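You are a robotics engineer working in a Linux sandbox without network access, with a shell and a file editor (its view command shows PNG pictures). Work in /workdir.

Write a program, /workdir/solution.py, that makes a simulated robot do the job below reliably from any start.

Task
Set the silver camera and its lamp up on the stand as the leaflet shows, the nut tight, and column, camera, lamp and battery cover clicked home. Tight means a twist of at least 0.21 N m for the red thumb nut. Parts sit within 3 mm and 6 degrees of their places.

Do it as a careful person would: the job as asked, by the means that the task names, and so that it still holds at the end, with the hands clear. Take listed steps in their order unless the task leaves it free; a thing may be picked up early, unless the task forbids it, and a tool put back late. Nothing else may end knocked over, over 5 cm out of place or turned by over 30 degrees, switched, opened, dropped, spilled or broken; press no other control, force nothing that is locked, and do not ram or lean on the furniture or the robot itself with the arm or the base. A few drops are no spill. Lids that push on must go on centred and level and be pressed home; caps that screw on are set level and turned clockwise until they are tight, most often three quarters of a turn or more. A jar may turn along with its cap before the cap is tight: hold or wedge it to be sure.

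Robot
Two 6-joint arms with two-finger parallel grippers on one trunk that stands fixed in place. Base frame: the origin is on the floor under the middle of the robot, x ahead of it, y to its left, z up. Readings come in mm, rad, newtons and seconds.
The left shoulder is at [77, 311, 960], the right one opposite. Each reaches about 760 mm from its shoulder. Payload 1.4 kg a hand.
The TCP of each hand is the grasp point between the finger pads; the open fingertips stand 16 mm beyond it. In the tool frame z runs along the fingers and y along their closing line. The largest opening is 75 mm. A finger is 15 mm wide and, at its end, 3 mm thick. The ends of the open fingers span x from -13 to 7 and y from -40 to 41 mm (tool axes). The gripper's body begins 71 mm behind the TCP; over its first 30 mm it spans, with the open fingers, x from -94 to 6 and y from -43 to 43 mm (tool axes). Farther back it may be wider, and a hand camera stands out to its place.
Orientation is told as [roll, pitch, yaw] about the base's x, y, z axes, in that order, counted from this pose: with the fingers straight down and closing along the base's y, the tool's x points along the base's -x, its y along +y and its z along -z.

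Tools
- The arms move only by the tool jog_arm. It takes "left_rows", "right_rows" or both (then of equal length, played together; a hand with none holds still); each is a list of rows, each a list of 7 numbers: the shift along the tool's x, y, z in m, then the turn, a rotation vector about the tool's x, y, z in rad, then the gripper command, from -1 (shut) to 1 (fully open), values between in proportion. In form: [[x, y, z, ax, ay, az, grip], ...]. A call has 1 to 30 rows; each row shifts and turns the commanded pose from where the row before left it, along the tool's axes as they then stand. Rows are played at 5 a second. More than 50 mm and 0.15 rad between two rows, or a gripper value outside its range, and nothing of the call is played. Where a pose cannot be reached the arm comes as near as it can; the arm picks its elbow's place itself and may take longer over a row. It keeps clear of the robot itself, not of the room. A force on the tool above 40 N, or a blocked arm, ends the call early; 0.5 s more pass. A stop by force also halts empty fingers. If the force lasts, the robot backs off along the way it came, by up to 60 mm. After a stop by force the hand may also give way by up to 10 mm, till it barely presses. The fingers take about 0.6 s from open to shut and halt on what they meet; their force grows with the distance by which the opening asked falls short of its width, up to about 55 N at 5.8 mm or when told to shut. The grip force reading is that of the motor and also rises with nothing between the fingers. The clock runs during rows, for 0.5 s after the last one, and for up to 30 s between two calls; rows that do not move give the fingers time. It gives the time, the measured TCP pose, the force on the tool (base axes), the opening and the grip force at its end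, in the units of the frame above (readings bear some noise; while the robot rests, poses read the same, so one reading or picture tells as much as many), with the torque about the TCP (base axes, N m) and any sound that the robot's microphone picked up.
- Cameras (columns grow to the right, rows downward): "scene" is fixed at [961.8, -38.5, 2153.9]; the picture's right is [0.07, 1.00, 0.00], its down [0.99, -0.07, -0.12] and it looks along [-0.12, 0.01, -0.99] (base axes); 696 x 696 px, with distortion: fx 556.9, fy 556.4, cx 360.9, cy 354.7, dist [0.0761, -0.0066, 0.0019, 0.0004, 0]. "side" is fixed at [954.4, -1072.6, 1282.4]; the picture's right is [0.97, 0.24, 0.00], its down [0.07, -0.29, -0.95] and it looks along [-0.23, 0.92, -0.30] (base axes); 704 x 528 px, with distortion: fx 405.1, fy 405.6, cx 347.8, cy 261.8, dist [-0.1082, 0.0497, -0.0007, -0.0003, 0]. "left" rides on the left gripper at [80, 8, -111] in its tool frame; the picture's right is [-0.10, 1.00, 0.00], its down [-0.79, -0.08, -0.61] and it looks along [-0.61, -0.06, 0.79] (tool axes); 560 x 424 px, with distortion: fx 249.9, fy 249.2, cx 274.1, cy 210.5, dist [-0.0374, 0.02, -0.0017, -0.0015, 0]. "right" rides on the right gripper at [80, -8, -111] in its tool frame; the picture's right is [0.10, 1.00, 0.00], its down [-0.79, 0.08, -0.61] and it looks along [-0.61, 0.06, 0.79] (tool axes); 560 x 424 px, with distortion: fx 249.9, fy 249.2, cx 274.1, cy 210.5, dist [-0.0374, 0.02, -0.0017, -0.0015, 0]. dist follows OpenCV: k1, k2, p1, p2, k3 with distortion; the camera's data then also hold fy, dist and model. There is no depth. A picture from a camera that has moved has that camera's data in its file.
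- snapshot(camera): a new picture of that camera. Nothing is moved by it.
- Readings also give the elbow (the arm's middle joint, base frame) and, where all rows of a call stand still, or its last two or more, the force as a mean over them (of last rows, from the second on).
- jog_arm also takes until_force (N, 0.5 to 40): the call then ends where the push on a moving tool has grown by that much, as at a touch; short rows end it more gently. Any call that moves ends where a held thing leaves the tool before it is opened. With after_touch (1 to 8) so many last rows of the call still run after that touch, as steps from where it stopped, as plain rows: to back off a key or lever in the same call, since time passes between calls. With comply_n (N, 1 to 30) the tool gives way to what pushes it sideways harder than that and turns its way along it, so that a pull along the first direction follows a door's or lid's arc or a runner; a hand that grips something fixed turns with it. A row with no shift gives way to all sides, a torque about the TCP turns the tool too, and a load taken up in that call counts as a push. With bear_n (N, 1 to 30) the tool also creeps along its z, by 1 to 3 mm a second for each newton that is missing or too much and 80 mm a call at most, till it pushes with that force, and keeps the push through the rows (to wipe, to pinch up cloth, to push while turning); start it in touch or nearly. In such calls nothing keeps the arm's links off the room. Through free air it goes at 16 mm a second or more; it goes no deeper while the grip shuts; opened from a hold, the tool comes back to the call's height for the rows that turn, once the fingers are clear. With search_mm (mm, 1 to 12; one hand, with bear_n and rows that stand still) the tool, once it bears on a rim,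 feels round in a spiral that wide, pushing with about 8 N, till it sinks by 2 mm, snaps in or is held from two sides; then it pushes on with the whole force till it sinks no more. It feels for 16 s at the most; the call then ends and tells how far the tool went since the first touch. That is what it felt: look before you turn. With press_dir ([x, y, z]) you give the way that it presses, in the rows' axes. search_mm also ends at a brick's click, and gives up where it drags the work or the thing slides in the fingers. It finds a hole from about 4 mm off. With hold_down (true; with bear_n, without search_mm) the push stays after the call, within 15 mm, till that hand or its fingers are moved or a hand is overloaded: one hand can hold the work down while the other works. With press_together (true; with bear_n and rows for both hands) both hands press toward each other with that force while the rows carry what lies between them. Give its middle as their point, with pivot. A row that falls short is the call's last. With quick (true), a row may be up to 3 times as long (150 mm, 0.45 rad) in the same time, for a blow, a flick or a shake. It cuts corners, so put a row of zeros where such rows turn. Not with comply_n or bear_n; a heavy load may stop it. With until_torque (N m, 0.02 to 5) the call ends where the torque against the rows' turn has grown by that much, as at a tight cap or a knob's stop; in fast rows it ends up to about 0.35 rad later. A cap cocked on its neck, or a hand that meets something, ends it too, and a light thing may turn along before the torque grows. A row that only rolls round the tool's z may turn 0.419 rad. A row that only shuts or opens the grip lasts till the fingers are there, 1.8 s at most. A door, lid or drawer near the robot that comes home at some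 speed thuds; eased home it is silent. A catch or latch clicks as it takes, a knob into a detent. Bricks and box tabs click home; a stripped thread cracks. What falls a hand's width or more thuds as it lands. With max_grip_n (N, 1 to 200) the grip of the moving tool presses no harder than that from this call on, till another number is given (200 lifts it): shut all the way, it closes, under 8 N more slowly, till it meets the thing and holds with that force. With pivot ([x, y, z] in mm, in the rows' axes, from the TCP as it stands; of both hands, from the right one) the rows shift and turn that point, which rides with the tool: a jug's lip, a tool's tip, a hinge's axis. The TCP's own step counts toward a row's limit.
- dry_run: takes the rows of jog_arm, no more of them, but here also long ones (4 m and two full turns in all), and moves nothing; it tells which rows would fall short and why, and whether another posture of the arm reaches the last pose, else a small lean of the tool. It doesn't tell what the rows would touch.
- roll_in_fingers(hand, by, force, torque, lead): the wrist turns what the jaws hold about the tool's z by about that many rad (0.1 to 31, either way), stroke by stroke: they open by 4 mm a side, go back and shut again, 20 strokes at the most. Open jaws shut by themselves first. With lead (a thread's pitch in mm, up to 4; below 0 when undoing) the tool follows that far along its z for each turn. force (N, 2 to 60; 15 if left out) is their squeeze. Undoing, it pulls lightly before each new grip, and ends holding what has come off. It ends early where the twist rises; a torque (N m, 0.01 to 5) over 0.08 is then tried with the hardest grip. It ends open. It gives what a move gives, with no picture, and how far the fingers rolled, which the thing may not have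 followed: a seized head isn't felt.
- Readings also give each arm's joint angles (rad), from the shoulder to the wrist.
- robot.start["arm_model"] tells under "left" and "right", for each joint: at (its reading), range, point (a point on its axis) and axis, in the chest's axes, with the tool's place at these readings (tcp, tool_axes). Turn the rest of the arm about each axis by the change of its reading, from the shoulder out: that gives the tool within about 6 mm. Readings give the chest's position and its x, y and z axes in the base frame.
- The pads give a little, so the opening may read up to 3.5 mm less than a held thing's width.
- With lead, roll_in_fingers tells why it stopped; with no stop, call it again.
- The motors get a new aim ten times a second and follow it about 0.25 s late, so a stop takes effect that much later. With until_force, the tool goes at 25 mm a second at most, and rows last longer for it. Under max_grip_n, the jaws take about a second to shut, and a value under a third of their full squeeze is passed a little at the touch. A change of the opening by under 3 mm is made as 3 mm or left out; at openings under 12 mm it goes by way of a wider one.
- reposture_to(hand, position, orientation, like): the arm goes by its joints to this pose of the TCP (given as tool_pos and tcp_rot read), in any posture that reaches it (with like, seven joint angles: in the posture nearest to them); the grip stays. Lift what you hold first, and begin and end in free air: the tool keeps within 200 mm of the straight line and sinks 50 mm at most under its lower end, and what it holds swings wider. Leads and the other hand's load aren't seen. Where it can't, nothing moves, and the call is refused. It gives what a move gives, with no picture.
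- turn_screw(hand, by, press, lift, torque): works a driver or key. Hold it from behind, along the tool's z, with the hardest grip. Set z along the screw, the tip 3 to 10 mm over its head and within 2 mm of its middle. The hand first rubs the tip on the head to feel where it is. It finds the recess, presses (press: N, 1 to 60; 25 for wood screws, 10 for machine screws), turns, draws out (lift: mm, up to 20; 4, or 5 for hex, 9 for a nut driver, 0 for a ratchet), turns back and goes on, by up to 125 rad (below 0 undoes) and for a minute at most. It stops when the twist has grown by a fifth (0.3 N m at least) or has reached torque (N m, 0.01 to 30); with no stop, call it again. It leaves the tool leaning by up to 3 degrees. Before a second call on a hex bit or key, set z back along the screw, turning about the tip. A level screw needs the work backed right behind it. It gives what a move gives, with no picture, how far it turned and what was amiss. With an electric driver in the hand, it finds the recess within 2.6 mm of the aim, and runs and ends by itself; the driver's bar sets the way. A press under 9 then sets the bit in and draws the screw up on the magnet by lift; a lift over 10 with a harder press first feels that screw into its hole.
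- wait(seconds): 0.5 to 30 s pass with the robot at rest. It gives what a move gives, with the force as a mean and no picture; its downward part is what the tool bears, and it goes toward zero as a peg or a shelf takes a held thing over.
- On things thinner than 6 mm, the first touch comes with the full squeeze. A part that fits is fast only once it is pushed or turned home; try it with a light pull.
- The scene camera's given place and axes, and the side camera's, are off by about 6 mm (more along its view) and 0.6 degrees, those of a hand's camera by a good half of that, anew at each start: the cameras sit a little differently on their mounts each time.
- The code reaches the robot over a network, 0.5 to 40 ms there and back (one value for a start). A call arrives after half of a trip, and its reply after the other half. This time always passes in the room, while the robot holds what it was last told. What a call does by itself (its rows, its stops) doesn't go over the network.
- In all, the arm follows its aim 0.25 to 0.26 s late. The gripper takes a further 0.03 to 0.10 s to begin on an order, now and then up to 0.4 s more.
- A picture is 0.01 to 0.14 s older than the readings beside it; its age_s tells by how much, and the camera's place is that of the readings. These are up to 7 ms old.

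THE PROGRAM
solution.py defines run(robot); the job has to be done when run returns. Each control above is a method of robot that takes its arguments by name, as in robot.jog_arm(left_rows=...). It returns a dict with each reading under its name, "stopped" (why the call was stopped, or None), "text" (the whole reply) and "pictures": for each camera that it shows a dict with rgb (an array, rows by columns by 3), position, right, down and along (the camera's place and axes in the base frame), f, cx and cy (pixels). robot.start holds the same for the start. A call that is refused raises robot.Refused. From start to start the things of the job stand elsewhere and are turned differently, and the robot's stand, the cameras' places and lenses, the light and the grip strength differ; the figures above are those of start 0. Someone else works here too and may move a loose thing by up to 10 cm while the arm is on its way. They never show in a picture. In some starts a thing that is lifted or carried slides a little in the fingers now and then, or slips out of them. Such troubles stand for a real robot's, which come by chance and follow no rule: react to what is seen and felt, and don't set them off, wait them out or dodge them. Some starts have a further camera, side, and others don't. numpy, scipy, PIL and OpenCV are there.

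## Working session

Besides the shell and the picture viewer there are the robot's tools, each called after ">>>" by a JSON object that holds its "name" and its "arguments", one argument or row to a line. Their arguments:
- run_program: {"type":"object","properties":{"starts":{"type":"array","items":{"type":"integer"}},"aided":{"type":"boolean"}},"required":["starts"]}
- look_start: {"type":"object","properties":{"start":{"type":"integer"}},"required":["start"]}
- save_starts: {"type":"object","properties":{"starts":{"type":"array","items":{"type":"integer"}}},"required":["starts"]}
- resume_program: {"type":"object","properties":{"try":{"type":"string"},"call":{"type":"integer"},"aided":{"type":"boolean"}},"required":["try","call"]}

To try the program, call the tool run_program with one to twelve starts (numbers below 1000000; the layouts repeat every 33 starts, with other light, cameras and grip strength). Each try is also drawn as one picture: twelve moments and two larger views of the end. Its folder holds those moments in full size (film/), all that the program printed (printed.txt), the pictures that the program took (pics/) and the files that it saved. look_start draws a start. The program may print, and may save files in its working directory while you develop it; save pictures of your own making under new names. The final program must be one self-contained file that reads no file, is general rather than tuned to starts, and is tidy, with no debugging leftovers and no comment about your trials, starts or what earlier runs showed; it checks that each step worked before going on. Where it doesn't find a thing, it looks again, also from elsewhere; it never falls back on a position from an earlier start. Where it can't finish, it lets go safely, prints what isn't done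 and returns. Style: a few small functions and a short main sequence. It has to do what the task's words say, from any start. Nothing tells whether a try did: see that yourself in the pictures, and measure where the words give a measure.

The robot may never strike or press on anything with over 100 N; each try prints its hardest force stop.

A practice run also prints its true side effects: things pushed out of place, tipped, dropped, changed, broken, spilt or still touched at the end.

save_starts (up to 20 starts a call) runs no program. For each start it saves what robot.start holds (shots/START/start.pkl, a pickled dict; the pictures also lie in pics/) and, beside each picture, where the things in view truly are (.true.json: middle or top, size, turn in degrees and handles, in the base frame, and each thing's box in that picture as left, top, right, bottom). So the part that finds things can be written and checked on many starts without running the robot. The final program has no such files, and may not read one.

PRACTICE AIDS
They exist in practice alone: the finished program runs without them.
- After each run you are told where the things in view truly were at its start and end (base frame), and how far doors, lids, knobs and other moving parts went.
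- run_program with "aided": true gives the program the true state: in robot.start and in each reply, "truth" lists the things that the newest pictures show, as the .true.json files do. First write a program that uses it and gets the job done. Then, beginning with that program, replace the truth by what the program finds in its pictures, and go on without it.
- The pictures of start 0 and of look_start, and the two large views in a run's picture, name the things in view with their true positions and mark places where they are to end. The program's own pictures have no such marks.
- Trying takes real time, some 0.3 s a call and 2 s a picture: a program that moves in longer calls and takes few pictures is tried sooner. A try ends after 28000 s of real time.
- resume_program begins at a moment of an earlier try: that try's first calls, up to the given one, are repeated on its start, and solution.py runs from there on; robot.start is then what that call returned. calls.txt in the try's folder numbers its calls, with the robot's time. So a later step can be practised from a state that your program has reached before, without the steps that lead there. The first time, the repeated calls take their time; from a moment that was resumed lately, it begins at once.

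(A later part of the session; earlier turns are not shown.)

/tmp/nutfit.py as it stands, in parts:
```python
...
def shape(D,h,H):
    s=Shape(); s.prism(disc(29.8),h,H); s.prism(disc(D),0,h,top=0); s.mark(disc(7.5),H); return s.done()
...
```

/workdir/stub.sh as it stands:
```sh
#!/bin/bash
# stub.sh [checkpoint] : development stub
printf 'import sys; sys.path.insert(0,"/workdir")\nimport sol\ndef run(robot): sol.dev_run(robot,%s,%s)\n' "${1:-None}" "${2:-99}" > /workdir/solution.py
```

View /workdir/runs/083_start152/film.png

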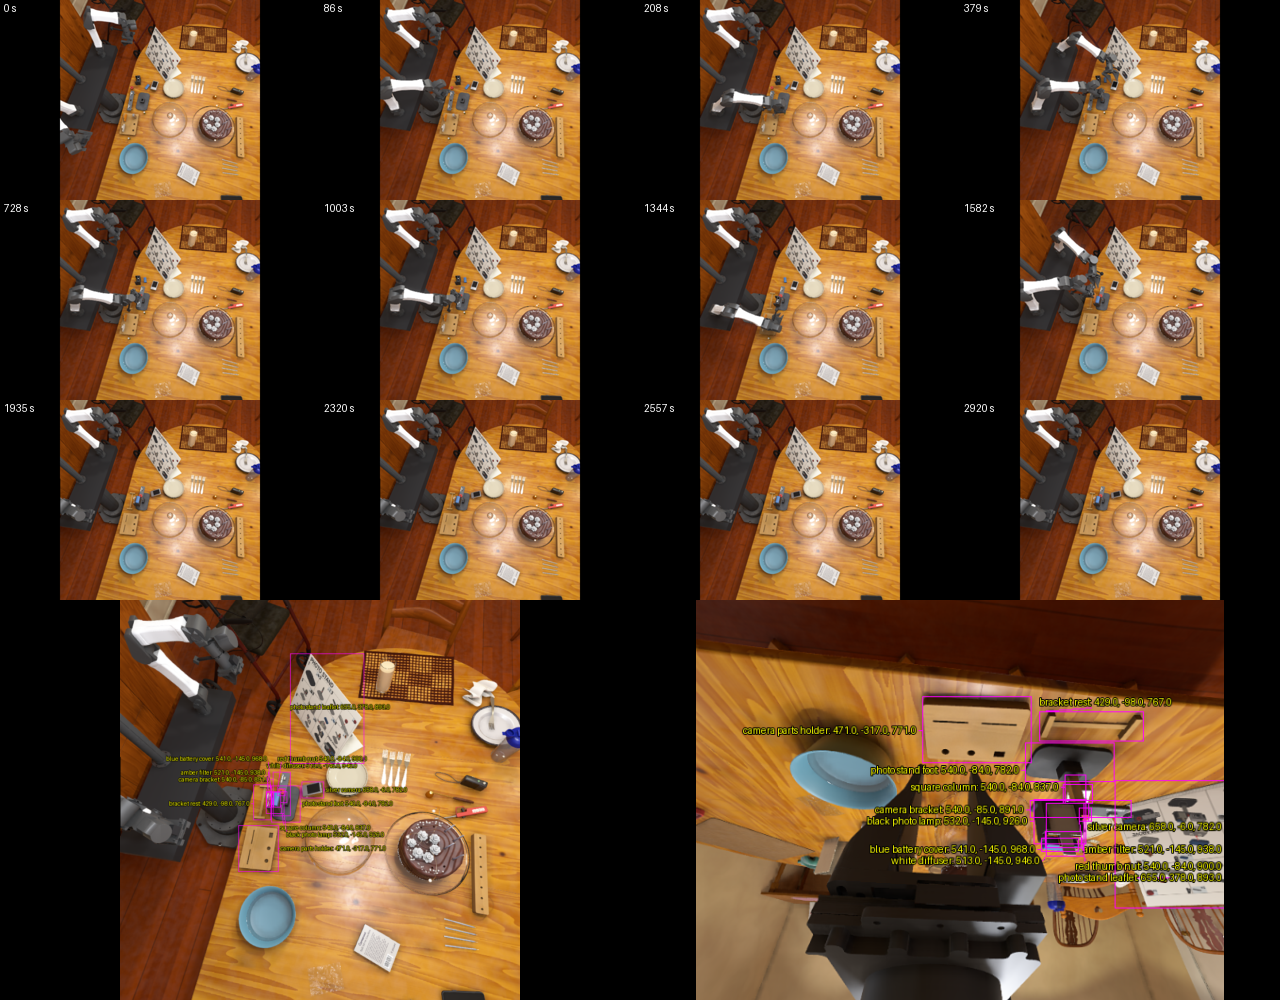

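```bash
cd /workdir && wc -l src/* && cat src/n_route.py && cat src/p_main.py
```

```text
   186 src/a_geom.py
    39 src/b_hand.py
   198 src/c_vision.py
   135 src/d_parts.py
    88 src/e_chain.py
    73 src/f_belief.py
   186 src/g_arm.py
   151 src/h_find.py
     6 src/header.txt
   183 src/i_world.py
   161 src/j_space.py
    93 src/k_grasp.py
   205 src/l_moves.py
   171 src/m_survey.py
   237 src/n_route.py
   333 src/o_fit.py
    49 src/p_main.py
  2494 total
# ---------------------------------------------------------------- from where a part lies to its seat, by one hand or both

MEETINGS = np.array([pose(p, R) for p, R in zip(RANDOM.uniform([330, -90, 990], [450, 90, 1110], (6000, 3)),
                                               Rotation.random(6000, random_state=0).as_matrix())])
POKES = np.array([turn(Z, azimuth) @ turn(Y, -tilt) @ FINGERS_DOWN @ shift(z=-16) for azimuth in range(-180, 180, 15) for tilt in (0, 20, 40, 55)])


def share_seen(points, eyes, others):
    """For each eye, the share of the points that nothing hides from it."""
    seen = np.ones((len(points), len(eyes)), bool)
    for (row, point), (shape, T) in itertools.product(zip(seen, points), others):
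        row[row] = ~shape.hides(apply(inv(T), point), apply(inv(T), eyes[row]), 0)
    return seen.mean(0)


def picking(arm, part, place, T, width, others):
    """For each hold, the cost of picking a part up with it; the hand's camera should see the part on the way."""
    costs = ease_of(arm, place @ T, wide(width), [back(0), back(45), up(35)], others)
    ok = np.isfinite(costs)
    if ok.any():
        eyes = (place @ T[ok] @ shift(z=-45) @ arm.camera.T)[:, :3, 3]
        costs[ok] += 2 * (1 - share_seen(apply(place, core(part.shape)[::3]), eyes, others)) ** 2 + part.missed_from(eyes)
    return costs


def ways_to_take(bench, part, place, others):
    """The holds with which a part at this place can be picked up, the best first."""
    grasps, turns, ways = GRASPS(part.name, False), turns_of(part.name), []
    T, width, own = (turns[:, None] @ grasps.T).reshape(-1, 4, 4), np.tile(grasps.width, len(turns)), np.tile(grasps.cost, len(turns))
    for arm in bench.arms:
        costs = picking(arm, part, place, T, width, others) + own
        ways += [(costs[i], Hold(arm, T[i], width[i])) for i in np.flatnonzero(costs < np.inf)]
    return [hold for _, hold in sorted(ways, key=first_item)]


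def placing(bench, arm, seat, T, width, held=False):
    """For each hold: the cost of seating the part with it, the turn to give the part, and the height to let go at. A hold already taken may be tight."""
    turns, costs = turns_of(seat.part.name), []
    poses = (seat.place() @ turns[:, None] @ T).reshape(-1, 4, 4)
    for height in seat.drops:
        moves = [up(height + (2 if held else -1.5 * seat.snaps)), lambda P: up(height)(back(40)(P)), up(seat.clear)]
        costs.append(ease_of(arm, poses, np.tile(eased(width), len(turns)), moves, obstacles(bench, seat.part), 0 if held else 2.4) + .03 * height)
    costs = np.reshape(costs, (-1, len(T)))
    height, which = np.divmod(costs.argmin(0), len(turns))
    return costs.min(0), turns[which], np.array(seat.drops)[height]


def beside(giver, T, width):
    """The cost of each of the other hand's holds while the giver still holds on."""
    side, gaps = giver.arm.other.side, np.full(len(T), 12.)
    for mine, theirs, opening, other_opening in ((0, 0, eased(giver.width), wide(width)), (0, 22, giver.width, wide(width)),
                                                 (20, 0, eased(giver.width), width), (0, 45, giver.width, wide(width))):
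        ok = gaps > 4
        hand = hand_obstacles(giver.arm.side, giver.T @ shift(z=-mine), opening)
        gaps[ok] = np.minimum(gaps[ok], clearance(hand_clouds(side, T[ok] @ shift(z=-theirs), other_opening[ok]), hand, 12, 4))
    return np.where(gaps > 4, .08 * (12 - gaps), np.inf)


def meeting(bench, part, giver, taker):
    """A pose of the part in free air at which both hands can hold it, or None."""
    solved = [hold.arm.solve(MEETINGS @ hold.T @ shift(z=-away)) for hold in (giver, taker) for away in (0, 45)]
    slack = np.min([slack for _, slack in solved], 0)
    for i in [i for i in np.argsort(-slack)[:25] if slack[i] > .15]:
        mine, theirs = (np.array([q[i] for q, _ in pair]) for pair in (solved[:2], solved[2:]))
        links = arm_obstacles(giver.arm, mine[0], giver.width)[-3:]
        if (clearance(arm_clouds(giver.arm, mine, 75), obstacles(bench, part)).min() > 25
                and clearance(arm_clouds(taker.arm, theirs, 75), obstacles(bench, part) + links).min() > 25):
            return MEETINGS[i]
    return None


def likeliest(costs, count):
    """The indices of some of the cheapest options, shuffled a little so that they differ."""
    return [i for i in np.argsort(costs + RANDOM.uniform(0, .25, len(costs)))[:count] if np.isfinite(costs[i])]


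def plan_route(bench, seat):
    """The holds, one after the other, by which a part gets to its seat (it may be in a hand already), or None."""
    name = seat.part.name
    return route_by(bench, seat, GRASPS(name, False)) or name in LAST_RESORT and route_by(bench, seat, GRASPS(name, True))


def route_by(bench, seat, grasps):
    part = seat.part
    turns = turns_of(part.name)
    T, width, own = (turns[:, None] @ grasps.T).reshape(-1, 4, 4), np.tile(grasps.width, len(turns)), np.tile(grasps.cost, len(turns))
    ends = {arm: np.tile(placing(bench, arm, seat, grasps.T, grasps.width)[0], len(turns)) for arm in bench.arms}

    def onward(giver, hand_overs):
        costs = own + (ends[giver.arm.other] if hand_overs == 1 else 0)
        some = np.array(likeliest(costs, 500), int)
        costs = costs[some] + beside(giver, T[some], width[some])
        for k in likeliest(costs, 12):
            taker = Hold(giver.arm.other, T[some[k]], width[some[k]])
            place = meeting(bench, part, giver, taker)
            rest = None if place is None else onward(taker, 1) if hand_overs > 1 else (0, [])
            if rest:
                return costs[k] + rest[0] + .7, [taker._replace(meeting=place)] + rest[1]
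        return None

    routes, firsts = [], []
    for arm in bench.arms:
        if arm.held is part:
            hold = Hold(arm, inv(part.T), arm.width)
            firsts.append((0, hold))
            routes.append((placing(bench, arm, seat, hold.T[None], np.array([hold.width]), True)[0][0] + 3 * arm.failures, [hold]))
        elif arm.other.held is not part:
            costs = picking(arm, part, part.place(), T, width, obstacles(bench, part)) + own
            firsts += [(costs[i], Hold(arm, T[i], width[i])) for i in likeliest(costs, 14)]
            routes += [(costs[i] + ends[arm][i], [Hold(arm, T[i], width[i])]) for i in [np.argmin(costs + ends[arm])]]
    routes = [route for route in routes if np.isfinite(route[0])]
    for hand_overs in (1, 2):
        if not any(cost < 6 * hand_overs for cost, _ in routes):
            found = ((cost, hold, onward(hold, hand_overs)) for cost, hold in sorted(firsts, key=first_item))
            routes += itertools.islice(((cost + rest[0], [hold] + rest[1]) for cost, hold, rest in found if rest), 5)
    cost, route = min(routes, key=first_item, default=(0, []))
    log('ROUTE', part.name, '%.2f' % cost, *[x for h in route for x in (h.arm.side, h.width, (h.T @ inv(FINGERTIP))[:3, 3], h.T[:3, 2])])
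    return route


def pushed(part, point, way):
    """Where a part on the table will be when a point of it has been pushed along the way."""
    T, corners = part.place(), apply(part.place(), part.shape.corners)
    sole = corners[corners[:, 2] < corners[:, 2].min() + 1]
    middle, grip = sole.mean(0), .6 * sole[:, :2].var(0).sum()
    for _ in range(8):
        lever = (point - middle)[:2]
        step = pose(point + way / 8) @ pose(R=rotation(Z * (lever[0] * way[1] - lever[1] * way[0]) / 8 / (grip + lever @ lever))) @ pose(-point)
        T, middle, point = step @ T, apply(step, middle), point + way / 8
    return T


def pushes(part):
    """Points low on the sides of a part, or on the raised edge of one that leans, each with the way to push there."""
    corners = apply(part.place(), part.shape.solids[0][1])
    low, high = corners.min(0), corners.max(0)
    first, sides, offsets = (0, 8, [0]) if part.name in ROUND else (heading(part.place()[:3, 0]), 4, [0, -.7, .7])
    for k, offset in itertools.product(range(sides), offsets):
        ahead, across, _ = turn(Z, first + 360 * k / sides)[:3, :3].T
        depth, lateral = corners @ ahead, corners @ across
        height = max(min(max(low[2], TABLE) + 6, high[2]), corners[depth < depth.min() + 3, 2].min() - 3)
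        point = ahead * depth.min() + across * (lateral.mean() + offset * np.ptp(lateral) / 2) + Z * height
        yield from ((point, ahead * length) for length in (25, 42))


def plan_push(bench, part):
    """The arm, the pose of its shut fingers and the push after which the part can best be taken, and the part's new pose."""
    start, options = part.place(), []
    others, nearest = obstacles(bench, part), min(part.centre()[0], bench.foot.centre()[0] - 130)
    for point, way in pushes(part):
        ends = np.array([pushed(part, point, way * share) for share in (.5, 1)])
        tipping = point[2] > TABLE + 11
        room = min(clearance([(PART_CLOUDS[part.name], ends)], others[1:]).min(), clearance([(PART_CLOUDS[part.name], ends[1:])], bench.scenery)[0] - 12)
        if room < 3 or apply(ends[1], part.shape.middle)[0] < nearest - 30 * tipping:
            continue
        tools = pose(point - 14 * unit(way)) @ POKES
        tools = tools[clearance(hand_clouds('left', pose(5 * unit(way)) @ tools, 0), [(part.shape, start)]) > 0]
        moves = [back(0), back(45), lambda P: pose(way + 7 * unit(way)) @ P]
        cost, arm, tool = min(((costs.min(), arm, tools[costs.argmin()]) for arm in bench.arms if len(tools)
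                               for costs in [ease_of(arm, tools, np.zeros(len(tools)), moves, others)]), key=first_item, default=(np.inf,) * 3)
        if cost < np.inf:
            gain = np.log(len(ways_to_take(bench, part, ends[1], others)) + .1) + 3 * tipping + RANDOM.uniform(0, 1)
            options.append((cost - gain, arm, tool, way + 7 * unit(way), ends[1]))
    log('PUSH', part.name, [('%.1f' % o[0], o[3].round().tolist()) for o in sorted(options, key=first_item)][:3])
    return min(options, key=first_item, default=(None,) * 5)[1:]


def nudge(bench, part):
    """Push a part that no hand can take along the table, to where one can; tell whether there was a way to."""
    arm, tool, way, end = plan_push(bench, part)
    if arm is None:
        return False
    park(bench, arm.other)
    approach(bench, arm, part, inv(part.place()) @ tool, 0)
    arm.line(pose(way) @ arm.place(), step=4)
    part.lay(end, ROUGH)
    arm.line(pose(-way / 5) @ arm.place() @ shift(z=-40), step=8)
    return True


def move_aside(bench, part, taken):
    """Move a loose part to a spot that stays free; tell whether that could be done."""
    for hold in ways_to_take(bench, part, part.place(), obstacles(bench, part))[:24:8]:
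        spot = free_spot(bench, part, hold, taken)
        if spot is not None:
            pick_up(bench, part, hold)
            put_down(bench, hold.arm, spot)
            survey(bench)
            return True
    return False


def ways_after(bench, part, seats, *gone):
    """The ways to take a part once these seats are filled and these other parts are gone."""
    built = [(seat.part.shape, seat.final()) for seat in seats]
    return ways_to_take(bench, part, part.place(), obstacles(bench, part, *gone, *[seat.part for seat in seats]) + built)


def neighbours(bench, part):
    """A loose part and the loose parts nearest to it."""
    distances = {p: np.linalg.norm(p.centre() - part.centre()) for p in bench.parts if p.seat and not p.parent}
    return [p for p in sorted(distances, key=distances.get)[:3] if distances[p] < 200]


def unblock(bench, part, seats=()):
    """Move aside a part that cannot be fetched once these seats are filled, or a neighbour that is in the way."""
    taken = [(p.shape, p.seat.final()) for p in bench.kit.values() if p.seat] + [(part.shape, part.place())]
    return any(move_aside(bench, p, taken) for p in neighbours(bench, part) if p is part or ways_after(bench, part, seats, p))


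def hand_over(bench, taker):
    giver = taker.arm.other
    part = giver.held
    go(bench, giver, giver.solve(taker.meeting @ inv(part.T))[0])
    check_held(bench, giver)
    grip(bench, taker.arm, part, taker.T, taker.width)
    giver.held = None
    withdraw(giver)
    check_held(bench, taker.arm)
    park(bench, giver)


def fetch(bench, seat):
    """Get the part into a hand that can seat it, and return that arm."""
    part, route = seat.part, plan_route(bench, seat)
    if not route:
        if isinstance(part.parent, Arm):
            put_down(bench, part.parent)
        elif not (part.parent or unblock(bench, part) or nudge(bench, part)):
            for p in neighbours(bench, part):
                p.known = ROUGH
        raise Trouble('the %s cannot be brought to its place as it lay' % part.name)
    if not route[0].arm.held:
        pick_up(bench, part, route[0])
    for hold in route[1:]:
        hand_over(bench, hold)
    return route[-1].arm
# ---------------------------------------------------------------- the job

def make_room(bench, seats):
    """Where the growing stand would shut a loose part in, move that part or its neighbour aside now."""
    require(bench.foot.known, 'the foot is not found')
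    empty_hands(bench)
    for k, part in enumerate(seat.part for seat in seats):
        if part.known and not part.parent and not ways_after(bench, part, seats[:k]):
            unblock(bench, part, seats[:k])


def persist(bench, step, *arguments):
    """Try a step until it works; before each try, see what the hands hold and look for whatever is in doubt."""
    for _ in range(12):
        try:
            for arm in bench.arms:
                if arm.held:
                    check_held(bench, arm)
            survey(bench)
            step(bench, *arguments)
            return True
        except (Trouble, bench.robot.Refused) as trouble:
            print('Trouble: %s.' % trouble)
            log('TROUBLE', trouble, 'call', _CALLS[0])
    return False


def empty_hands(bench):
    for arm in bench.arms:
        if arm.held:
            put_down(bench, arm)


def hands_off(bench):
    empty_hands(bench)
    for arm in bench.arms:
        park(bench, arm)


def run(robot):
    bench = Bench(robot)
    left = seats_of(bench.kit)
    find_scenery(bench)
    persist(bench, make_room, left)
    while left and persist(bench, fasten if left[0].part.name == 'nut' else install, left[0]):
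        left.pop(0)
    with contextlib.suppress(Trouble, robot.Refused):
        hands_off(bench)
    print('Not done: %s.' % ', '.join('the ' + seat.part.name for seat in left) if left else 'The camera and its lamp are set up.')
```

```bash
cd /workdir && cat m.py; ls runs/083_start152/pics | grep png | tail -90 | tr '\n' ' '; echo; awk '$2>1450 && $2<1950' runs/083_start152/calls.txt | grep -v jog_arm | tr '\n' ';'
```

```text
import sys,cv2,numpy as np,glob
# m.py RUN n1 n2 ... : montage of debug pictures
d=sorted(glob.glob('/workdir/runs/'+sys.argv[1]+'*'))[-1]; ims=[]
for a in sys.argv[2:]:
    n,*c=a.split(':'); im=cv2.imread(d+'/o%03d.jpg'%int(n))
    if c: x,y,w=map(int,c[0].split(',')); im=im[max(y-w*3//8,0):max(y-w*3//8,0)+w*3//4,max(x-w//2,0):max(x-w//2,0)+w]
    im=cv2.resize(im,(640,484),interpolation=cv2.INTER_AREA); cv2.putText(im,n,(5,25),0,.8,(0,255,255),2); ims.append(im)
k=2 if len(ims) in(2,4) else min(3,len(ims))
while len(ims)%k: ims.append(ims[0]*0)
cv2.imwrite('/workdir/v/a.png',np.vstack([np.hstack(ims[i:i+k]) for i in range(0,len(ims),k)]))
488_right.png 505_right.png 519_right.png 533_right.png 547_right.png 563_right.png 577_right.png 591_right.png 605_right.png 619_right.png 637_right.png 640_right.png 648_right.png 651_right.png 654_left.png 655_right.png 664_left.png 665_right.png 676_left.png 677_right.png 684_right.png 685_right.png 689_scene.png 692_right.png 695_right.png 698_right.png 703_right.png 704_right.png 707_right.png 715_right.png 719_right.png 723_left.png 725_left.png 732_left.png 739_left.png 743_right.png 745_right.png 751_right.png 759_right.png 763_left.png 764_right.png 772_left.png 773_right.png 784_left.png 785_right.png 794_right.png 795_right.png 798_scene.png 801_right.png 804_right.png 807_right.png 810_right.png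 814_right.png 816_right.png 821_right.png 824_right.png 827_left.png 828_right.png 835_left.png 836_right.png 848_left.png 849_right.png 855_right.png 858_right.png 864_right.png 867_right.png 871_left.png 872_right.png 884_left.png 885_right.png 898_left.png 899_right.png 905_right.png 907_right.png 913_right.png 917_right.png 920_left.png 921_right.png 936_left.png 937_right.png 961_left.png 962_right.png 968_right.png 970_right.png 976_right.png 980_right.png 983_left.png 984_right.png 994_left.png 995_right.png 
803 1455.0 s snapshot;806 1458.0 s snapshot;812 1466.4 s snapshot;813 1467.5 s reposture_to;815 1473.9 s snapshot;816 1475.5 s reposture_to;819 1482.9 s snapshot;820 1483.4 s snapshot;832 1494.8 s snapshot;833 1495.3 s snapshot;845 1512.1 s snapshot;846 1512.6 s snapshot;847 1514.5 s reposture_to;850 1523.4 s reposture_to;852 1529.5 s snapshot;854 1532.2 s snapshot;860 1540.5 s snapshot;861 1541.9 s reposture_to;864 1550.0 s snapshot;865 1551.3 s reposture_to;867 1557.2 s snapshot;868 1557.7 s snapshot;883 1572.0 s snapshot;884 1572.5 s snapshot;907 1599.2 s snapshot;908 1599.8 s snapshot;909 1601.8 s reposture_to;912 1609.9 s reposture_to;914 1616.0 s snapshot;916 1618.8 s snapshot;922 1627.5 s snapshot;923 1628.8 s reposture_to;926 1636.5 s snapshot;927 1637.9 s reposture_to;929 1644.5 s snapshot;930 1645.7 s snapshot;940 1656.0 s snapshot;941 1656.5 s snapshot;962 1681.6 s snapshot;963 1682.1 s snapshot;964 1686.2 s reposture_to;967 1693.1 s reposture_to;969 1696.3 s snapshot;972 1699.5 s snapshot;977 1708.5 s reposture_to;979 1714.5 s snapshot;980 1720.2 s reposture_to;982 1726.0 s snapshot;983 1727.2 s reposture_to;985 1732.8 s snapshot;986 1734.1 s reposture_to;988 1740.9 s reposture_to;990 1746.6 s snapshot;991 1748.1 s reposture_to;993 1754.5 s reposture_to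;995 1760.5 s snapshot;996 1761.8 s reposture_to;998 1768.2 s snapshot;1000 1779.6 s reposture_to;1002 1784.9 s snapshot;1006 1788.9 s snapshot;1011 1796.0 s snapshot;1012 1797.1 s reposture_to;1014 1801.2 s reposture_to;1016 1807.4 s snapshot;1017 1811.2 s reposture_to;1019 1817.0 s snapshot;1020 1818.4 s reposture_to;1022 1824.0 s snapshot;1023 1825.2 s reposture_to;1025 1832.0 s reposture_to;1027 1837.6 s snapshot;1028 1839.0 s reposture_to;1030 1845.3 s reposture_to;1032 1851.3 s snapshot;1033 1852.7 s reposture_to;1035 1859.4 s reposture_to;1037 1865.4 s snapshot;1038 1866.7 s reposture_to;1040 1873.2 s reposture_to;1042 1879.3 s snapshot;1043 1880.5 s reposture_to;1045 1887.3 s reposture_to;1047 1892.5 s snapshot;1048 1900.3 s reposture_to;1051 1907.6 s reposture_to;1053 1913.6 s snapshot;1056 1917.3 s snapshot;1064 1928.8 s reposture_to;1066 1935.2 s snapshot;1067 1939.0 s reposture_to;1069 1945.7 s snapshot;1070 1947.1 s reposture_to;
```

```bash
cd /workdir && cat src/l_moves.py src/k_grasp.py
```

```text
# ---------------------------------------------------------------- moving about

Hold = collections.namedtuple('Hold', 'arm T width meeting', defaults=[None])


class Trouble(Exception):
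    """A step did not work as it should."""


def require(condition, what):
    if not condition:
        raise Trouble(what)


def obstacles(bench, *but):
    """Everything that stands in the way, the arms apart."""
    return FURNITURE + bench.scenery + [(p.shape, p.place()) for p in bench.parts if p not in but]


def go(bench, arm, q, extra=(), alone=False):
    """Move through free air to a posture; the other arm makes room if it must and may."""
    if clearance(carrying(arm, arm.q[None]), obstacles(bench, arm.held))[0] > 5:
        arm.resync()
    doubt = np.sqrt(np.trace(bench.belief.relative(bench.foot if bench.foot.known else None, arm)[2][:3, :3]))
    for margin in (20 + min(doubt, 20), 12):
        legs = plan_path(arm, q, obstacles(bench, arm.held) + body(arm.other) + list(extra), margin)
        if legs:
            break
        if not (alone or arm.other.held):
            park(bench, arm.other)
    require(legs, 'no free way for the %s arm' % arm.side)
    log('   go', arm.side, round(margin), [len(leg) for leg in legs])
    arm.parked = False
    path = [q for leg in legs for i, q in enumerate(leg) if i % 3 == 0 or min(i, len(leg) - 1 - i) < 3]
    require(not arm.follow(path, hold=2)['stopped'], 'the %s arm was stopped' % arm.side)


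def park(bench, arm):
    if not arm.parked:
        arm.parked, side = True, np.sign(arm.chain.points[0, 1])
        go(bench, arm, arm.solve(shift(270, 350 * side, 1050) @ turn(Y, -20) @ FINGERS_DOWN)[0])
        arm.parked = True


def settle_in_fingers(arm, part, hold):
    """The pads have centred and squared the part; it rides on the hand from now on."""
    slip = twist_of(inv(part.place() @ hold) @ arm.place()) * [1, 0, 1, 0, 1, 0]
    T = inv(hold @ expand(slip))
    part.reset(arm, T, np.zeros((6, 6)))
    part.loosen(part.sliding(1.2) + spread(.3, .3, .3, .8, .8, .8) * (arm.width != PINCH))
    arm.held, arm.failures = part, 0


def must_see(bench, part, *arms):
    """Look at a part that is about to be touched. If it does not show it has to be looked for from elsewhere; after that its neighbours will do."""
    root = part.root()
    subject = root if root is bench.foot else part
    for _ in range(2):
        seen = doubted = False
        for arm in arms:
            view = bench.look(arm, True)
            seen |= root.known == SURE and any(p is part or p.root() is subject or part.missed_from([view.eye])[0] > .7 for p in view.seen)
            doubted |= root.known != SURE
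            root.known = SURE
        if seen:
            return
        for arm in arms:
            arm.doubt(.6)
        part.jostle(4 if subject is part else 1)
    if doubted or not root.parent and subject is not bench.foot:
        (root if doubted else subject).known = ROUGH
    raise Trouble('the %s is not seen where it was' % part.name)


def approach(bench, arm, part, hold, opening):
    """Line the fingers up just short of a part, then slide them in until they are at the hold."""
    def target(short):
        return part.place() @ hold @ shift(z=-short)

    def reach(short, tolerance, tries):
        arm.line(target(short), step=7)
        arm.settle(target(short), tolerance=tolerance, tries=tries)
        return abs(inv(target(short)) @ arm.place())[:3, 3].max() < 4

    shorts = np.arange(14, 38, 2)
    gaps = clearance(hand_clouds(arm.side, np.array([target(s) for s in shorts]), max(opening - 14, 0)), [(part.shape, part.place())])
    entry, snug = shorts[min((gaps < 4).sum(), len(shorts) - 1)], opening == 75
    sweep = np.linspace(arm.opening, opening, 8)
    if clearance(hand_clouds(arm.side, np.tile(arm.place(), (8, 1, 1)), sweep), obstacles(bench)).min() < 6:
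        park(bench, arm)
    arm.set_grip(opening)
    go(bench, arm, arm.solve(target(45))[0])
    for _ in range(3):
        must_see(bench, part, arm)
        reach(entry, (3, 2, 3, 3, 3, 3), 2)
        bench.look(arm)
        hand = hand_clouds(arm.side, target(0)[None], opening)
        if part.root().known != SURE or clearance(hand, hand_obstacles(arm.other.side, arm.other.place(), arm.other.opening))[0] < 1:
            arm.line(target(45), step=10)
            raise Trouble('the %s has moved' % part.name)
        arm.settle(target(entry), tolerance=(2.5, .8, 2.5, 1.5, 2, 1.5) if snug else (3, 2, 3, 3, 3, 3))
        if (not snug or reach(entry - 10, (2.5, 1.5, 2.5, 3, 3, 3), 2)) and reach(0, (1.5, 1.2, 1.3, 2, 2.5, 2.5), 5):
            log('   at grip', entry, sc(inv(target(0)) @ arm.place()), arm.wrench[:3])
            return
        log('   BLOCKED', sc(inv(target(0)) @ arm.place()), arm.wrench[:3])
        arm.line(target(45), step=10)
        part.jostle(5)
    raise Trouble('the fingers do not get round the %s' % part.name)


def withdraw(arm):
    """Open the fingers a little and draw them back."""
    arm.set_grip(eased(max(arm.width, arm.opening if arm.grip == -1 else 0)))
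    arm.line(arm.place() @ shift(z=-40), step=10, hold=2)


def filled(arm):
    """Whether the shut fingers stand as far apart as the thing they should hold is wide."""
    return -4.5 < arm.opening - arm.width < 3.5


def close_on(arm, part, width, force):
    arm.width = width
    arm.close_gently(width)
    arm.set_grip(0, max_grip_n=force)
    log('   gripped', part.name, arm.opening, arm.squeeze, arm.wrench[:3])
    if not filled(arm):
        withdraw(arm)
        part.jostle(5)
        raise Trouble('the fingers missed the %s' % part.name)


def grip(bench, arm, part, hold, width):
    """Take a part. For a sheet that lies flat, the fingertips first come down on the table."""
    approach(bench, arm, part, hold, wide(width))
    if part.centre()[2] < TABLE + 3.5:
        arm.bear(up(-4)(arm.place()), np.eye(4), -2 * Z)
    close_on(arm, part, width, 200)
    settle_in_fingers(arm, part, hold)


def check_held(bench, arm):
    """See how the part sits in the fingers; it may have slid or dropped since the last look."""
    part = arm.held
    part.loosen(part.sliding(1))
    if filled(arm) and (part in bench.look(arm).seen or arm.opening > 1.5 or part in bench.look(arm).seen):
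        return
    part.lay(part.place(), MISSING)
    arm.held = None
    raise Trouble('the %s has left the fingers' % part.name)


def pick_up(bench, part, hold):
    arm = hold.arm
    park(bench, arm.other)
    lift = part.seat.clear if part.parent is part.seat.base else 35
    eye = apply(part.place() @ back(45)(hold.T), arm.camera.T[:3, 3])
    part.jostle(1)
    try:
        grip(bench, arm, part, hold.T, hold.width)
    except Trouble:
        if part.root() is not bench.foot:
            part.known, part.misses = ROUGH, np.r_[part.misses, [eye]]
        raise
    arm.line(shift(z=lift) @ arm.place(), step=5, hold=2)
    check_held(bench, arm)


def let_go(arm, base):
    arm.held.attach(base)
    arm.held = None
    arm.command([arm.q + arm.neutral()])
    withdraw(arm)


def free_spot(bench, part, hold, extra=(), anyhow=False):
    """A pose on the table (or, anyhow, just over it) for a part so held, clear of the others and of the bracket's rest, or None."""
    x, y, _ = bench.foot.centre()
    others = obstacles(bench, part) + list(extra) + [block(0, x - 80, y - 130, y + 160, 0, TABLE + 14)]
    tilts = [tilt for tilt, _ in KINDS[part.name].rests if abs(tilt[2, :3]).max() > .99]
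    tilts += [tilt for tilt, _ in UP + FACES + SIDES + OVERTURNED if anyhow and np.ptp(apply(tilt, part.shape.corners)[:, 2]) < 75]
    for height, tilt in itertools.product((0, 10, 20) if anyhow else (0,), tilts):
        spots = RANDOM.dirichlet([.1] * len(bench.spots), 4000) @ bench.spots + RANDOM.uniform([0, -70], [50, 70], (4000, 2))
        poses = np.array([shift(*spot, height) @ turn(Z, RANDOM.uniform(0, 360)) for spot in spots]) @ resting(part.shape, tilt)
        room = clearance([(PART_CLOUDS[part.name], poses)], others[1:], 70)
        poses, room = poses[room > 15], room[room > 15]
        costs = ease_of(hold.arm, poses @ hold.T, np.full(len(poses), wide(hold.width)), [up(1), back(45), up(35)], others) - room / 30
        if np.isfinite(costs).any():
            return poses[costs.argmin()]
    return None


def put_down(bench, arm, T=None):
    """Set the held part on the table."""
    part = arm.held
    T = free_spot(bench, part, Hold(arm, inv(part.T), arm.width), anyhow=True) if T is None else T
    require(T is not None, 'no room to put the %s down' % part.name)
    park(bench, arm.other)
    go(bench, arm, arm.solve(up(35)(T) @ inv(part.T))[0])
    bench.look(arm, True)
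    arm.line(up(3)(T) @ inv(part.T), step=6)
    arm.settle(up(3)(T), part.T, tolerance=(4, 4, 2, 2, 2, 2), tries=3)
    arm.bear(up(-2)(T), part.T, -2 * Z)
    let_go(arm, None)
    part.lay(T, ROUGH)
# ---------------------------------------------------------------- grasps

PAD = np.array([(x, 0, z) for z in np.arange(-12, 16.5, 2) for x in np.arange(6, -26, -2) if x > -9.4 - .7 * (11 - z)])
FINGERTIP = shift(z=-12)

PINCH, LENS = 3, 32.7

# For each part: the axis that the fingers close along, the width there, and places for the fingertips.
HOLDS = {
    'column': [(X, 22, [(0, 0, z) for z in (25, 55, 78, 90)]), (Y, 16, [(0, 0, z) for z in (25, 55, 78, 90)])],
    'bracket': [(Y, 36, [(x, 0, z) for x in (0, -14, 14, -32, 32) for z in (1, 9)]),
                (Z, 9, [(x, y, 4.5) for x in (-28, 28) for y in (-3, 3)])],
    'nut': [(X, 30, [(0, y, 10) for y in (-4, 0, 4)])],
    'lamp': [(X, 69.5, [(0, y, z) for y in (1, 6) for z in (20, 40, 52, 58, 62)]),
             (Y, 29, [(x, .4, z) for x in (-12, -6, 0, 6, 12) for z in (50, 57)]),
             (Z, 70, [(x, y, 35) for x in (-24, 0, 24) for y in (-4, 2)])],
    'camera': [(Y, 31, [(-18, 0, 44), (-18, 0, 36), (-25, 0, 42), (-30, 0, 30), (40, 0, 45), (-18, 0, 17), (-27, 0, 15), (40, 0, 11)]),
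               (Z, 57.7, [(x, y, 28.8) for x in (-16, 0, 16, 30) for y in (-4, 2)])],
    'cover': [(Y, 26, [(x, 0, z) for x in (-16, -5, 0, 5, 16) for z in (7.3, 9.3, 11.3)]),
              (X, 58, [(0, y, z) for y in (-4, 0, 4) for z in (7.3, 9.3, 11.3, 12.8)]), (Z, 13.6, [(x, 0, 6.8) for x in (-16, 0, 16)])],
    'battery': [(X, 14, [(0, y, z) for y in (0, 3) for z in (10, 24, 34, 39)])],
    'filter': [(Y, PINCH, [(-3, 0, 73), (3, 0, 73), (-22, 0, 50), (22, 0, 50)]), (X, 21, [(0, y, 73) for y in (-3, 3)]), (X, 64, [(0, 0, 35)])],
    'diffuser': [(Y, PINCH, [(-3, 0, 88), (3, 0, 88), (-22, 0, 50), (22, 0, 50)]), (X, 21, [(0, y, 86) for y in (-3, 3)]), (X, 64, [(0, 0, 35)])],
}
LAST_RESORT = {'camera': [(rotation(Y * a * DEG) @ X, LENS, [(11.7, y, 27.3) for y in (-25.8, -27.5)]) for a in range(0, 180, 15)],
               'filter': [(X, width, [(0, y, z) for y in (5.8, 6.8)]) for width, z in ((21, 73), (64, 35))],
               'diffuser': [(X, width, [(0, y, z) for y in (5.8, 6.8)]) for width, z in ((21, 80), (64, 35))]}
SYMMETRY = {'column': 2, 'cover': 2, 'filter': 2, 'diffuser': 2, **ROUND}


def turns_of(name):
    """The turns about its own axis that leave a part looking the same."""
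    count = SYMMETRY.get(name, 1)
    return np.array([turn(Z, 360 * k / count) for k in range(count)])


class Grasps:
    """Ways to hold a part: tool poses in the part's frame, with the width held and a cost for a poor hold."""

    def __init__(self, name, desperate):
        shape, found = SHAPES[name], []
        for axis, width, tips in HOLDS[name] + LAST_RESORT.get(name, []) * desperate:
            across = X if axis is Y else Y
            frames = [pose(tip, np.c_[np.cross(way * axis, across), way * axis, across]) @ turn(Y, a) @ FINGERTIP
                      for tip in tips for way in (1, -1) for a in np.arange(0, 360, 7.5)]
            found += [(T, width) for T in frames]
        T, width = map(np.array, zip(*found))
        part = [(shape, np.eye(4))]
        free = np.min([clearance(hand_clouds('left', T @ shift(z=-back), wide(width)), part, 4) for back in (0, 15, 35)], 0)
        fits = (free > 1) & (clearance(hand_clouds('left', T, width + 2), part, 4) > .3)
        fits[fits] = clearance(hand_clouds('left', T[fits] @ shift(z=-33), wide(width[fits]) - 14), part, 4) > 2
        T, width, free = (a[fits] for a in (T, width, free))
        pads = [(PAD + Y * side * width[:, None, None] / 2) @ T[:, :3, :3].transpose(0, 2, 1) + T[:, None, :3, 3] for side in (1, -1)]
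        touch = np.all([shape.gap(p.reshape(-1, 3)).reshape(len(T), -1) < 1.2 for p in pads], 0)
        area = touch.sum(1)
        centre = np.einsum('nk,nki->ni', touch, (pads[0] + pads[1]) / 2) / area.clip(min=1)[:, None]
        brushes = np.any([clearance(hand_clouds('left', T @ shift(x), width + 2), part, 4) < .3 for x in (-2.5, 2.5)], 0)
        cost = (2.5 / np.sqrt(area.clip(min=1)) + .1 * (4 - free) + .9 * (width > 65) + 1.5 * (width == PINCH) + .8 * brushes
                + .015 * np.linalg.norm(centre[:, :2], axis=1))
        self.T, self.width, self.centre, self.cost = (a[area >= 4] for a in (T, width, centre, cost))


def wide(width):
    """The opening with which to come at a part."""
    return np.minimum(np.maximum(width + 16, 22), 75)


def eased(width):
    """The opening with which to leave a part."""
    return np.minimum(np.maximum(width + 9, 14), 75)


GRASPS = functools.lru_cache(None)(Grasps)


def ease_of(arm, T, opening, moves, obstacles, least=2.4):
    """The cost of having the tool at each pose T, and at these moves from it; infinite without the least gap (mm)."""
    poses = [move(T) for move in moves]
    postures, slack = map(np.array, zip(*[arm.solve(P) for P in poses]))
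    cost = np.where(slack.min(0) > .025 + .02 * least, 2 * (.25 - slack.min(0)).clip(min=0), np.inf)
    gap = np.full(len(T), 12.)
    for q in postures:
        ok = np.isfinite(cost) & (gap > least)
        gap[ok] = np.minimum(gap[ok], clearance(arm_clouds(arm, q[ok], opening[ok]), obstacles, 12, least))
    return np.where(gap > least, cost + .04 * (12 - gap), np.inf)


def back(distance):
    return lambda T: T @ shift(z=-distance)


def up(distance):
    return lambda T: shift(z=distance) @ T
```

```bash
cd /workdir && ./stub.sh && cat sol.py | head -80; cat lg.sh; rm -f v/a.png; python - <<'E'
import cv2,numpy as np,glob,re
d='runs/083_start152/pics/'
fs=sorted(glob.glob(d+'*.png'),key=lambda f:int(f.split('/')[-1].split('_')[0]))
print([f.split('/')[-1] for f in fs if int(f.split('/')[-1].split('_')[0])>990])
E
```

```text
# development harness: executed inside solution.py's namespace
import resource,glob,sys,pickle,time,json,os
for _f in sorted(glob.glob('/workdir/src/[a-y]_*.py')): exec(compile(open(_f).read(),_f,'exec'))
np.set_printoptions(precision=3,suppress=True,linewidth=220)
_LOG=open('log.txt','w',buffering=1) if '/runs/' in os.getcwd() else sys.stdout
def log(*a): print(*[' '.join('%.*f'%(3 if abs(x).max()<.3 else 1,v) for v in x).join('[]') if isinstance(x,np.ndarray) and x.ndim==1 and len(x) else x for x in a],file=_LOG)
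_N=[0]
def debug_picture(bench,pic,camera,s=2):
    _N[0]+=1; view=inv(camera.place())
    im=cv2.resize((255*(pic.rgb[:,:,::-1]/255)**.7).astype(np.uint8),None,fx=s,fy=s,interpolation=cv2.INTER_CUBIC)
    for p in bench.parts:
        l=Outline(pic,p.shape,view@p.place(),bench.occluders(camera,[p]),2.5)
        for x in l.pixels: cv2.circle(im,tuple(np.round((x*s+(s-1)/2)*8).astype(int).tolist()),5,(0,255,0),-1,cv2.LINE_AA,3)
    if camera.parent: im=im[::-1,::-1]
    if os.path.exists('/workdir/TELL'): pickle.dump((pic.rgb.astype(np.uint8),pic.K,{k:view@p.place() for k,p in bench.kit.items()}),open('o%03d.pkl'%_N[0],'wb'))
    cv2.imwrite('o%03d.jpg'%_N[0],im,[cv2.IMWRITE_JPEG_QUALITY,88]); log('  pic o%03d'%_N[0],'call',_CALLS[0])
_CALLS=[0]
class Spy:
    def __init__(s,r): s.r=r; s.start=r.start; s.Refused=r.Refused; s.last=r.start; s.truth=None
    def __getattr__(s,n):
        f=getattr(s.r,n)
        def g(**k):
            d=f(**k); _CALLS[0]+=1
            if n=='snapshot': s.truth=d.get('truth')
            if n not in('dry_run','snapshot'):
                s.last=d
                extra=[l for l in d['text'].split('\n') if l and not l.startswith(('stops so far','time_s','left_','right_','chest','left joints allow','right joints allow'))]
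                if extra and n!='snapshot': log('  [%d]'%_CALLS[0],n,extra)
            return d
        return g
NAMES={'photo stand foot':'foot','camera bracket':'bracket','green battery':'battery','amber filter':'filter','white diffuser':'diffuser','square column':'column','red thumb nut':'nut','silver camera':'camera','black photo lamp':'lamp','blue battery cover':'cover','camera parts holder':'holder'}
def truepose(t):
    n=NAMES[t['name']]; T=pose(t['centre'])@turn(Z,t['yaw'])@turn(X,t['tilt'] if t['tilt']>80 else 0)
    return T@pose(-SHAPES[n].middle)
def truth_of(s):
    out={}
    for f in glob.glob(f'/workdir/shots/{s}/pics/*.true.json'):
        for x in json.load(open(f))['things']: out[(x['name'],tuple(x['centre']))]=x
    return list(out.values())
def start_no(): return int(os.getcwd().split('start')[-1].split('_')[0])
def truth_poses(s=None):
    P={}
    for t in truth_of((start_no() if s is None else s)%33):
        if t['name'] in NAMES: n=NAMES[t['name']]; P[n if n not in P else n+'2']=truepose(t)
    return P
def from_truth(bench,s=None):
    for k,T in truth_poses(s).items():
        p=bench.kit[k]; tl=3 if k in('filter','diffuser') else 1 if k in('column','camera') else .05
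        a=adjoint(inv(T)@pose(apply(T,p.shape.middle))); p.reset(None,T,a@spread(1,1,.2,tl,tl,1)@a.T); p.known=SURE
    return bench.kit
def report(B):
    TP=truth_poses(); off=pose(TP['foot'][:3,3]-B.foot.place()[:3,3]); line='REPORT %d off %s'%(start_no(),off[:2,3].round())
    for k,p in B.kit.items():
        if p.known<SURE: line+=' %s:%s'%(k,'MR'[p.known]); continue
        best=(1e9,0,0)
        for kk,T in TP.items():
            if kk.rstrip('2')==p.name:
                for a in np.arange(0,360,{'foot':180,'cover':180,'nut':3,'battery':3}.get(p.name,360)):
                    d=np.linalg.norm(apply(off,p.centre())-apply(T,p.shape.middle)); e=np.linalg.norm(rotvec(inv(T@turn(Z,a))@p.place()))/DEG; best=min(best,(d+e,d,e))
        if best[1]>5 or best[2]>4: line+=' %s(%d,%d)'%(k,*best[1:])
    log(line,'calls',_CALLS[0],'pics',_N[0])
def sc(T): return twist_of(T)/[1,1,1,DEG,DEG,DEG]
def tool(p,az,tilt): return pose(p)@turn(Z,az)@turn(Y,-tilt)@FINGERS_DOWN
def view_pose(t,az,tilt,dist=170,off=22):
    T=tool([0,0,0],az,tilt); a=(37.6-off)*DEG
    return pose(np.array(t)-apply(T,np.array([80,0,-111])+dist*np.array([-np.sin(a),0,np.cos(a)])))@T

class Fake:
    def __init__(s,n): s.start=pickle.load(open(f'/workdir/shots/{n}/start.pkl','rb'))
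def bystanders(P):
    f=P['foot'].place()[:3,3]; out=[]
    s=Shape(); s.solid(np.concatenate([np.c_[disc(d),[z]*20] for d,z in ((300,0),(300,90),(260,140),(160,170),(40,204))])); out.append((s.done(),shift(f[0]+259,f[1]-130,760)))
    for d,h,x,y in ((220,82,25,-485),(200,40,245,185)):
        s=Shape(); s.prism(disc(d),0,h); out.append((s.done(),shift(f[0]+x,f[1]+y,760)))
    s=Shape(); s.solid(np.r_[box_corners(-220,220,-110,100,0,0),box_corners(-220,220,-10,60,275,275)]); out.append((s.done(),shift(f[0]+88,f[1]+478,760)@turn(Z,-48)))
    return out

def save(B,label,*extra):
    os.makedirs('/workdir/ck',exist_ok=True); r=B.robot
    for o in (B,*B.arms): o.robot=None
#!/bin/bash
grep -E "${2:-ROUTE|gripped|at grip|BLOCKED|TROUBLE|HOOK|lined 6|feel|seated|judge|STOP|PUSH}" runs/$1*/log.txt | sed 's/^ *//; s/ True / T /; s/ False / F /; s/\(\.[0-9]\)[0-9][0-9]*\([] ]\)/\1\2/g; s/-0\.0/0/g; s/0\.0\([] ]\)/0\1/g' | cut -c1-${W:-140} | head -${N:-40}
['994_left.png', '995_right.png', '1017_left.png', '1018_right.png', '1024_left.png', '1027_left.png', '1034_scene.png', '1037_left.png', '1040_left.png', '1045_right.png', '1050_left.png', '1053_left.png', '1057_left.png', '1061_left.png', '1066_left.png', '1072_scene.png', '1075_left.png', '1078_left.png', '1083_right.png', '1088_left.png', '1093_right.png', '1098_left.png', '1103_right.png', '1110_left.png', '1113_left.png', '1123_scene.png', '1126_left.png', '1131_right.png', '1136_left.png', '1141_right.png', '1146_left.png', '1151_right.png', '1154_right.png', '1158_right.png', '1164_left.png', '1168_left.png', '1172_left.png', '1175_left.png', '1182_scene.png', '1185_left.png', '1188_left.png', '1193_right.png', '1196_right.png', '1201_left.png', '1206_right.png', '1209_right.png', '1212_right.png', '1217_left.png',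 '1221_left.png', '1225_scene.png', '1228_left.png', '1231_left.png', '1236_right.png', '1239_right.png', '1244_left.png', '1249_right.png', '1253_right.png', '1256_right.png', '1261_left.png', '1265_left.png', '1269_scene.png', '1272_left.png', '1275_left.png', '1280_right.png', '1284_right.png', '1289_left.png', '1294_right.png', '1298_right.png', '1301_right.png', '1306_left.png', '1310_left.png', '1313_scene.png', '1316_left.png', '1319_left.png', '1324_right.png', '1327_right.png', '1332_left.png', '1337_right.png', '1340_right.png', '1343_right.png', '1348_left.png', '1352_left.png', '1355_scene.png', '1358_left.png', '1361_left.png', '1366_right.png', '1370_right.png', '1375_left.png', '1380_right.png', '1384_right.png', '1387_right.png', '1392_left.png', '1396_left.png', '1399_scene.png', '1402_left.png', '1405_left.png', '1410_right.png', '1414_right.png', '1419_left.png', '1424_right.png', '1428_right.png', '1431_right.png', '1436_left.png', '1440_left.png', '1443_scene.png', '1446_left.png', '1449_left.png', '1454_right.png', '1457_right.png', '1462_left.png', '1467_right.png', '1470_right.png', '1473_right.png', '1478_left.png', '1482_left.png']
```

```bash
cd /workdir && rm -f v/a.png; python - <<'E'
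import cv2,numpy as np
d='runs/083_start152/pics/'
ims=[]
for n in ['1024_left','1034_scene','1037_left','1040_left','1053_left','1057_left','1061_left','1066_left','1072_scene','1075_left','1078_left','1113_left']:
    im=cv2.imread(d+n+'.png')
    if 'scene' not in n: im=im[::-1,::-1]
    else:
        h,w=im.shape[:2]; im=im[h//3:h//3+w*3//8*1, w//4:w//4+w//2]
    im=cv2.resize(np.ascontiguousarray(im),(420,318),interpolation=cv2.INTER_AREA); cv2.putText(im,n,(5,20),0,.6,(0,255,255),2); ims.append(im)
cv2.imwrite('v/a.png',np.vstack([np.hstack(ims[i:i+4]) for i in range(0,12,4)]))
E
```

```text
(no output)
```

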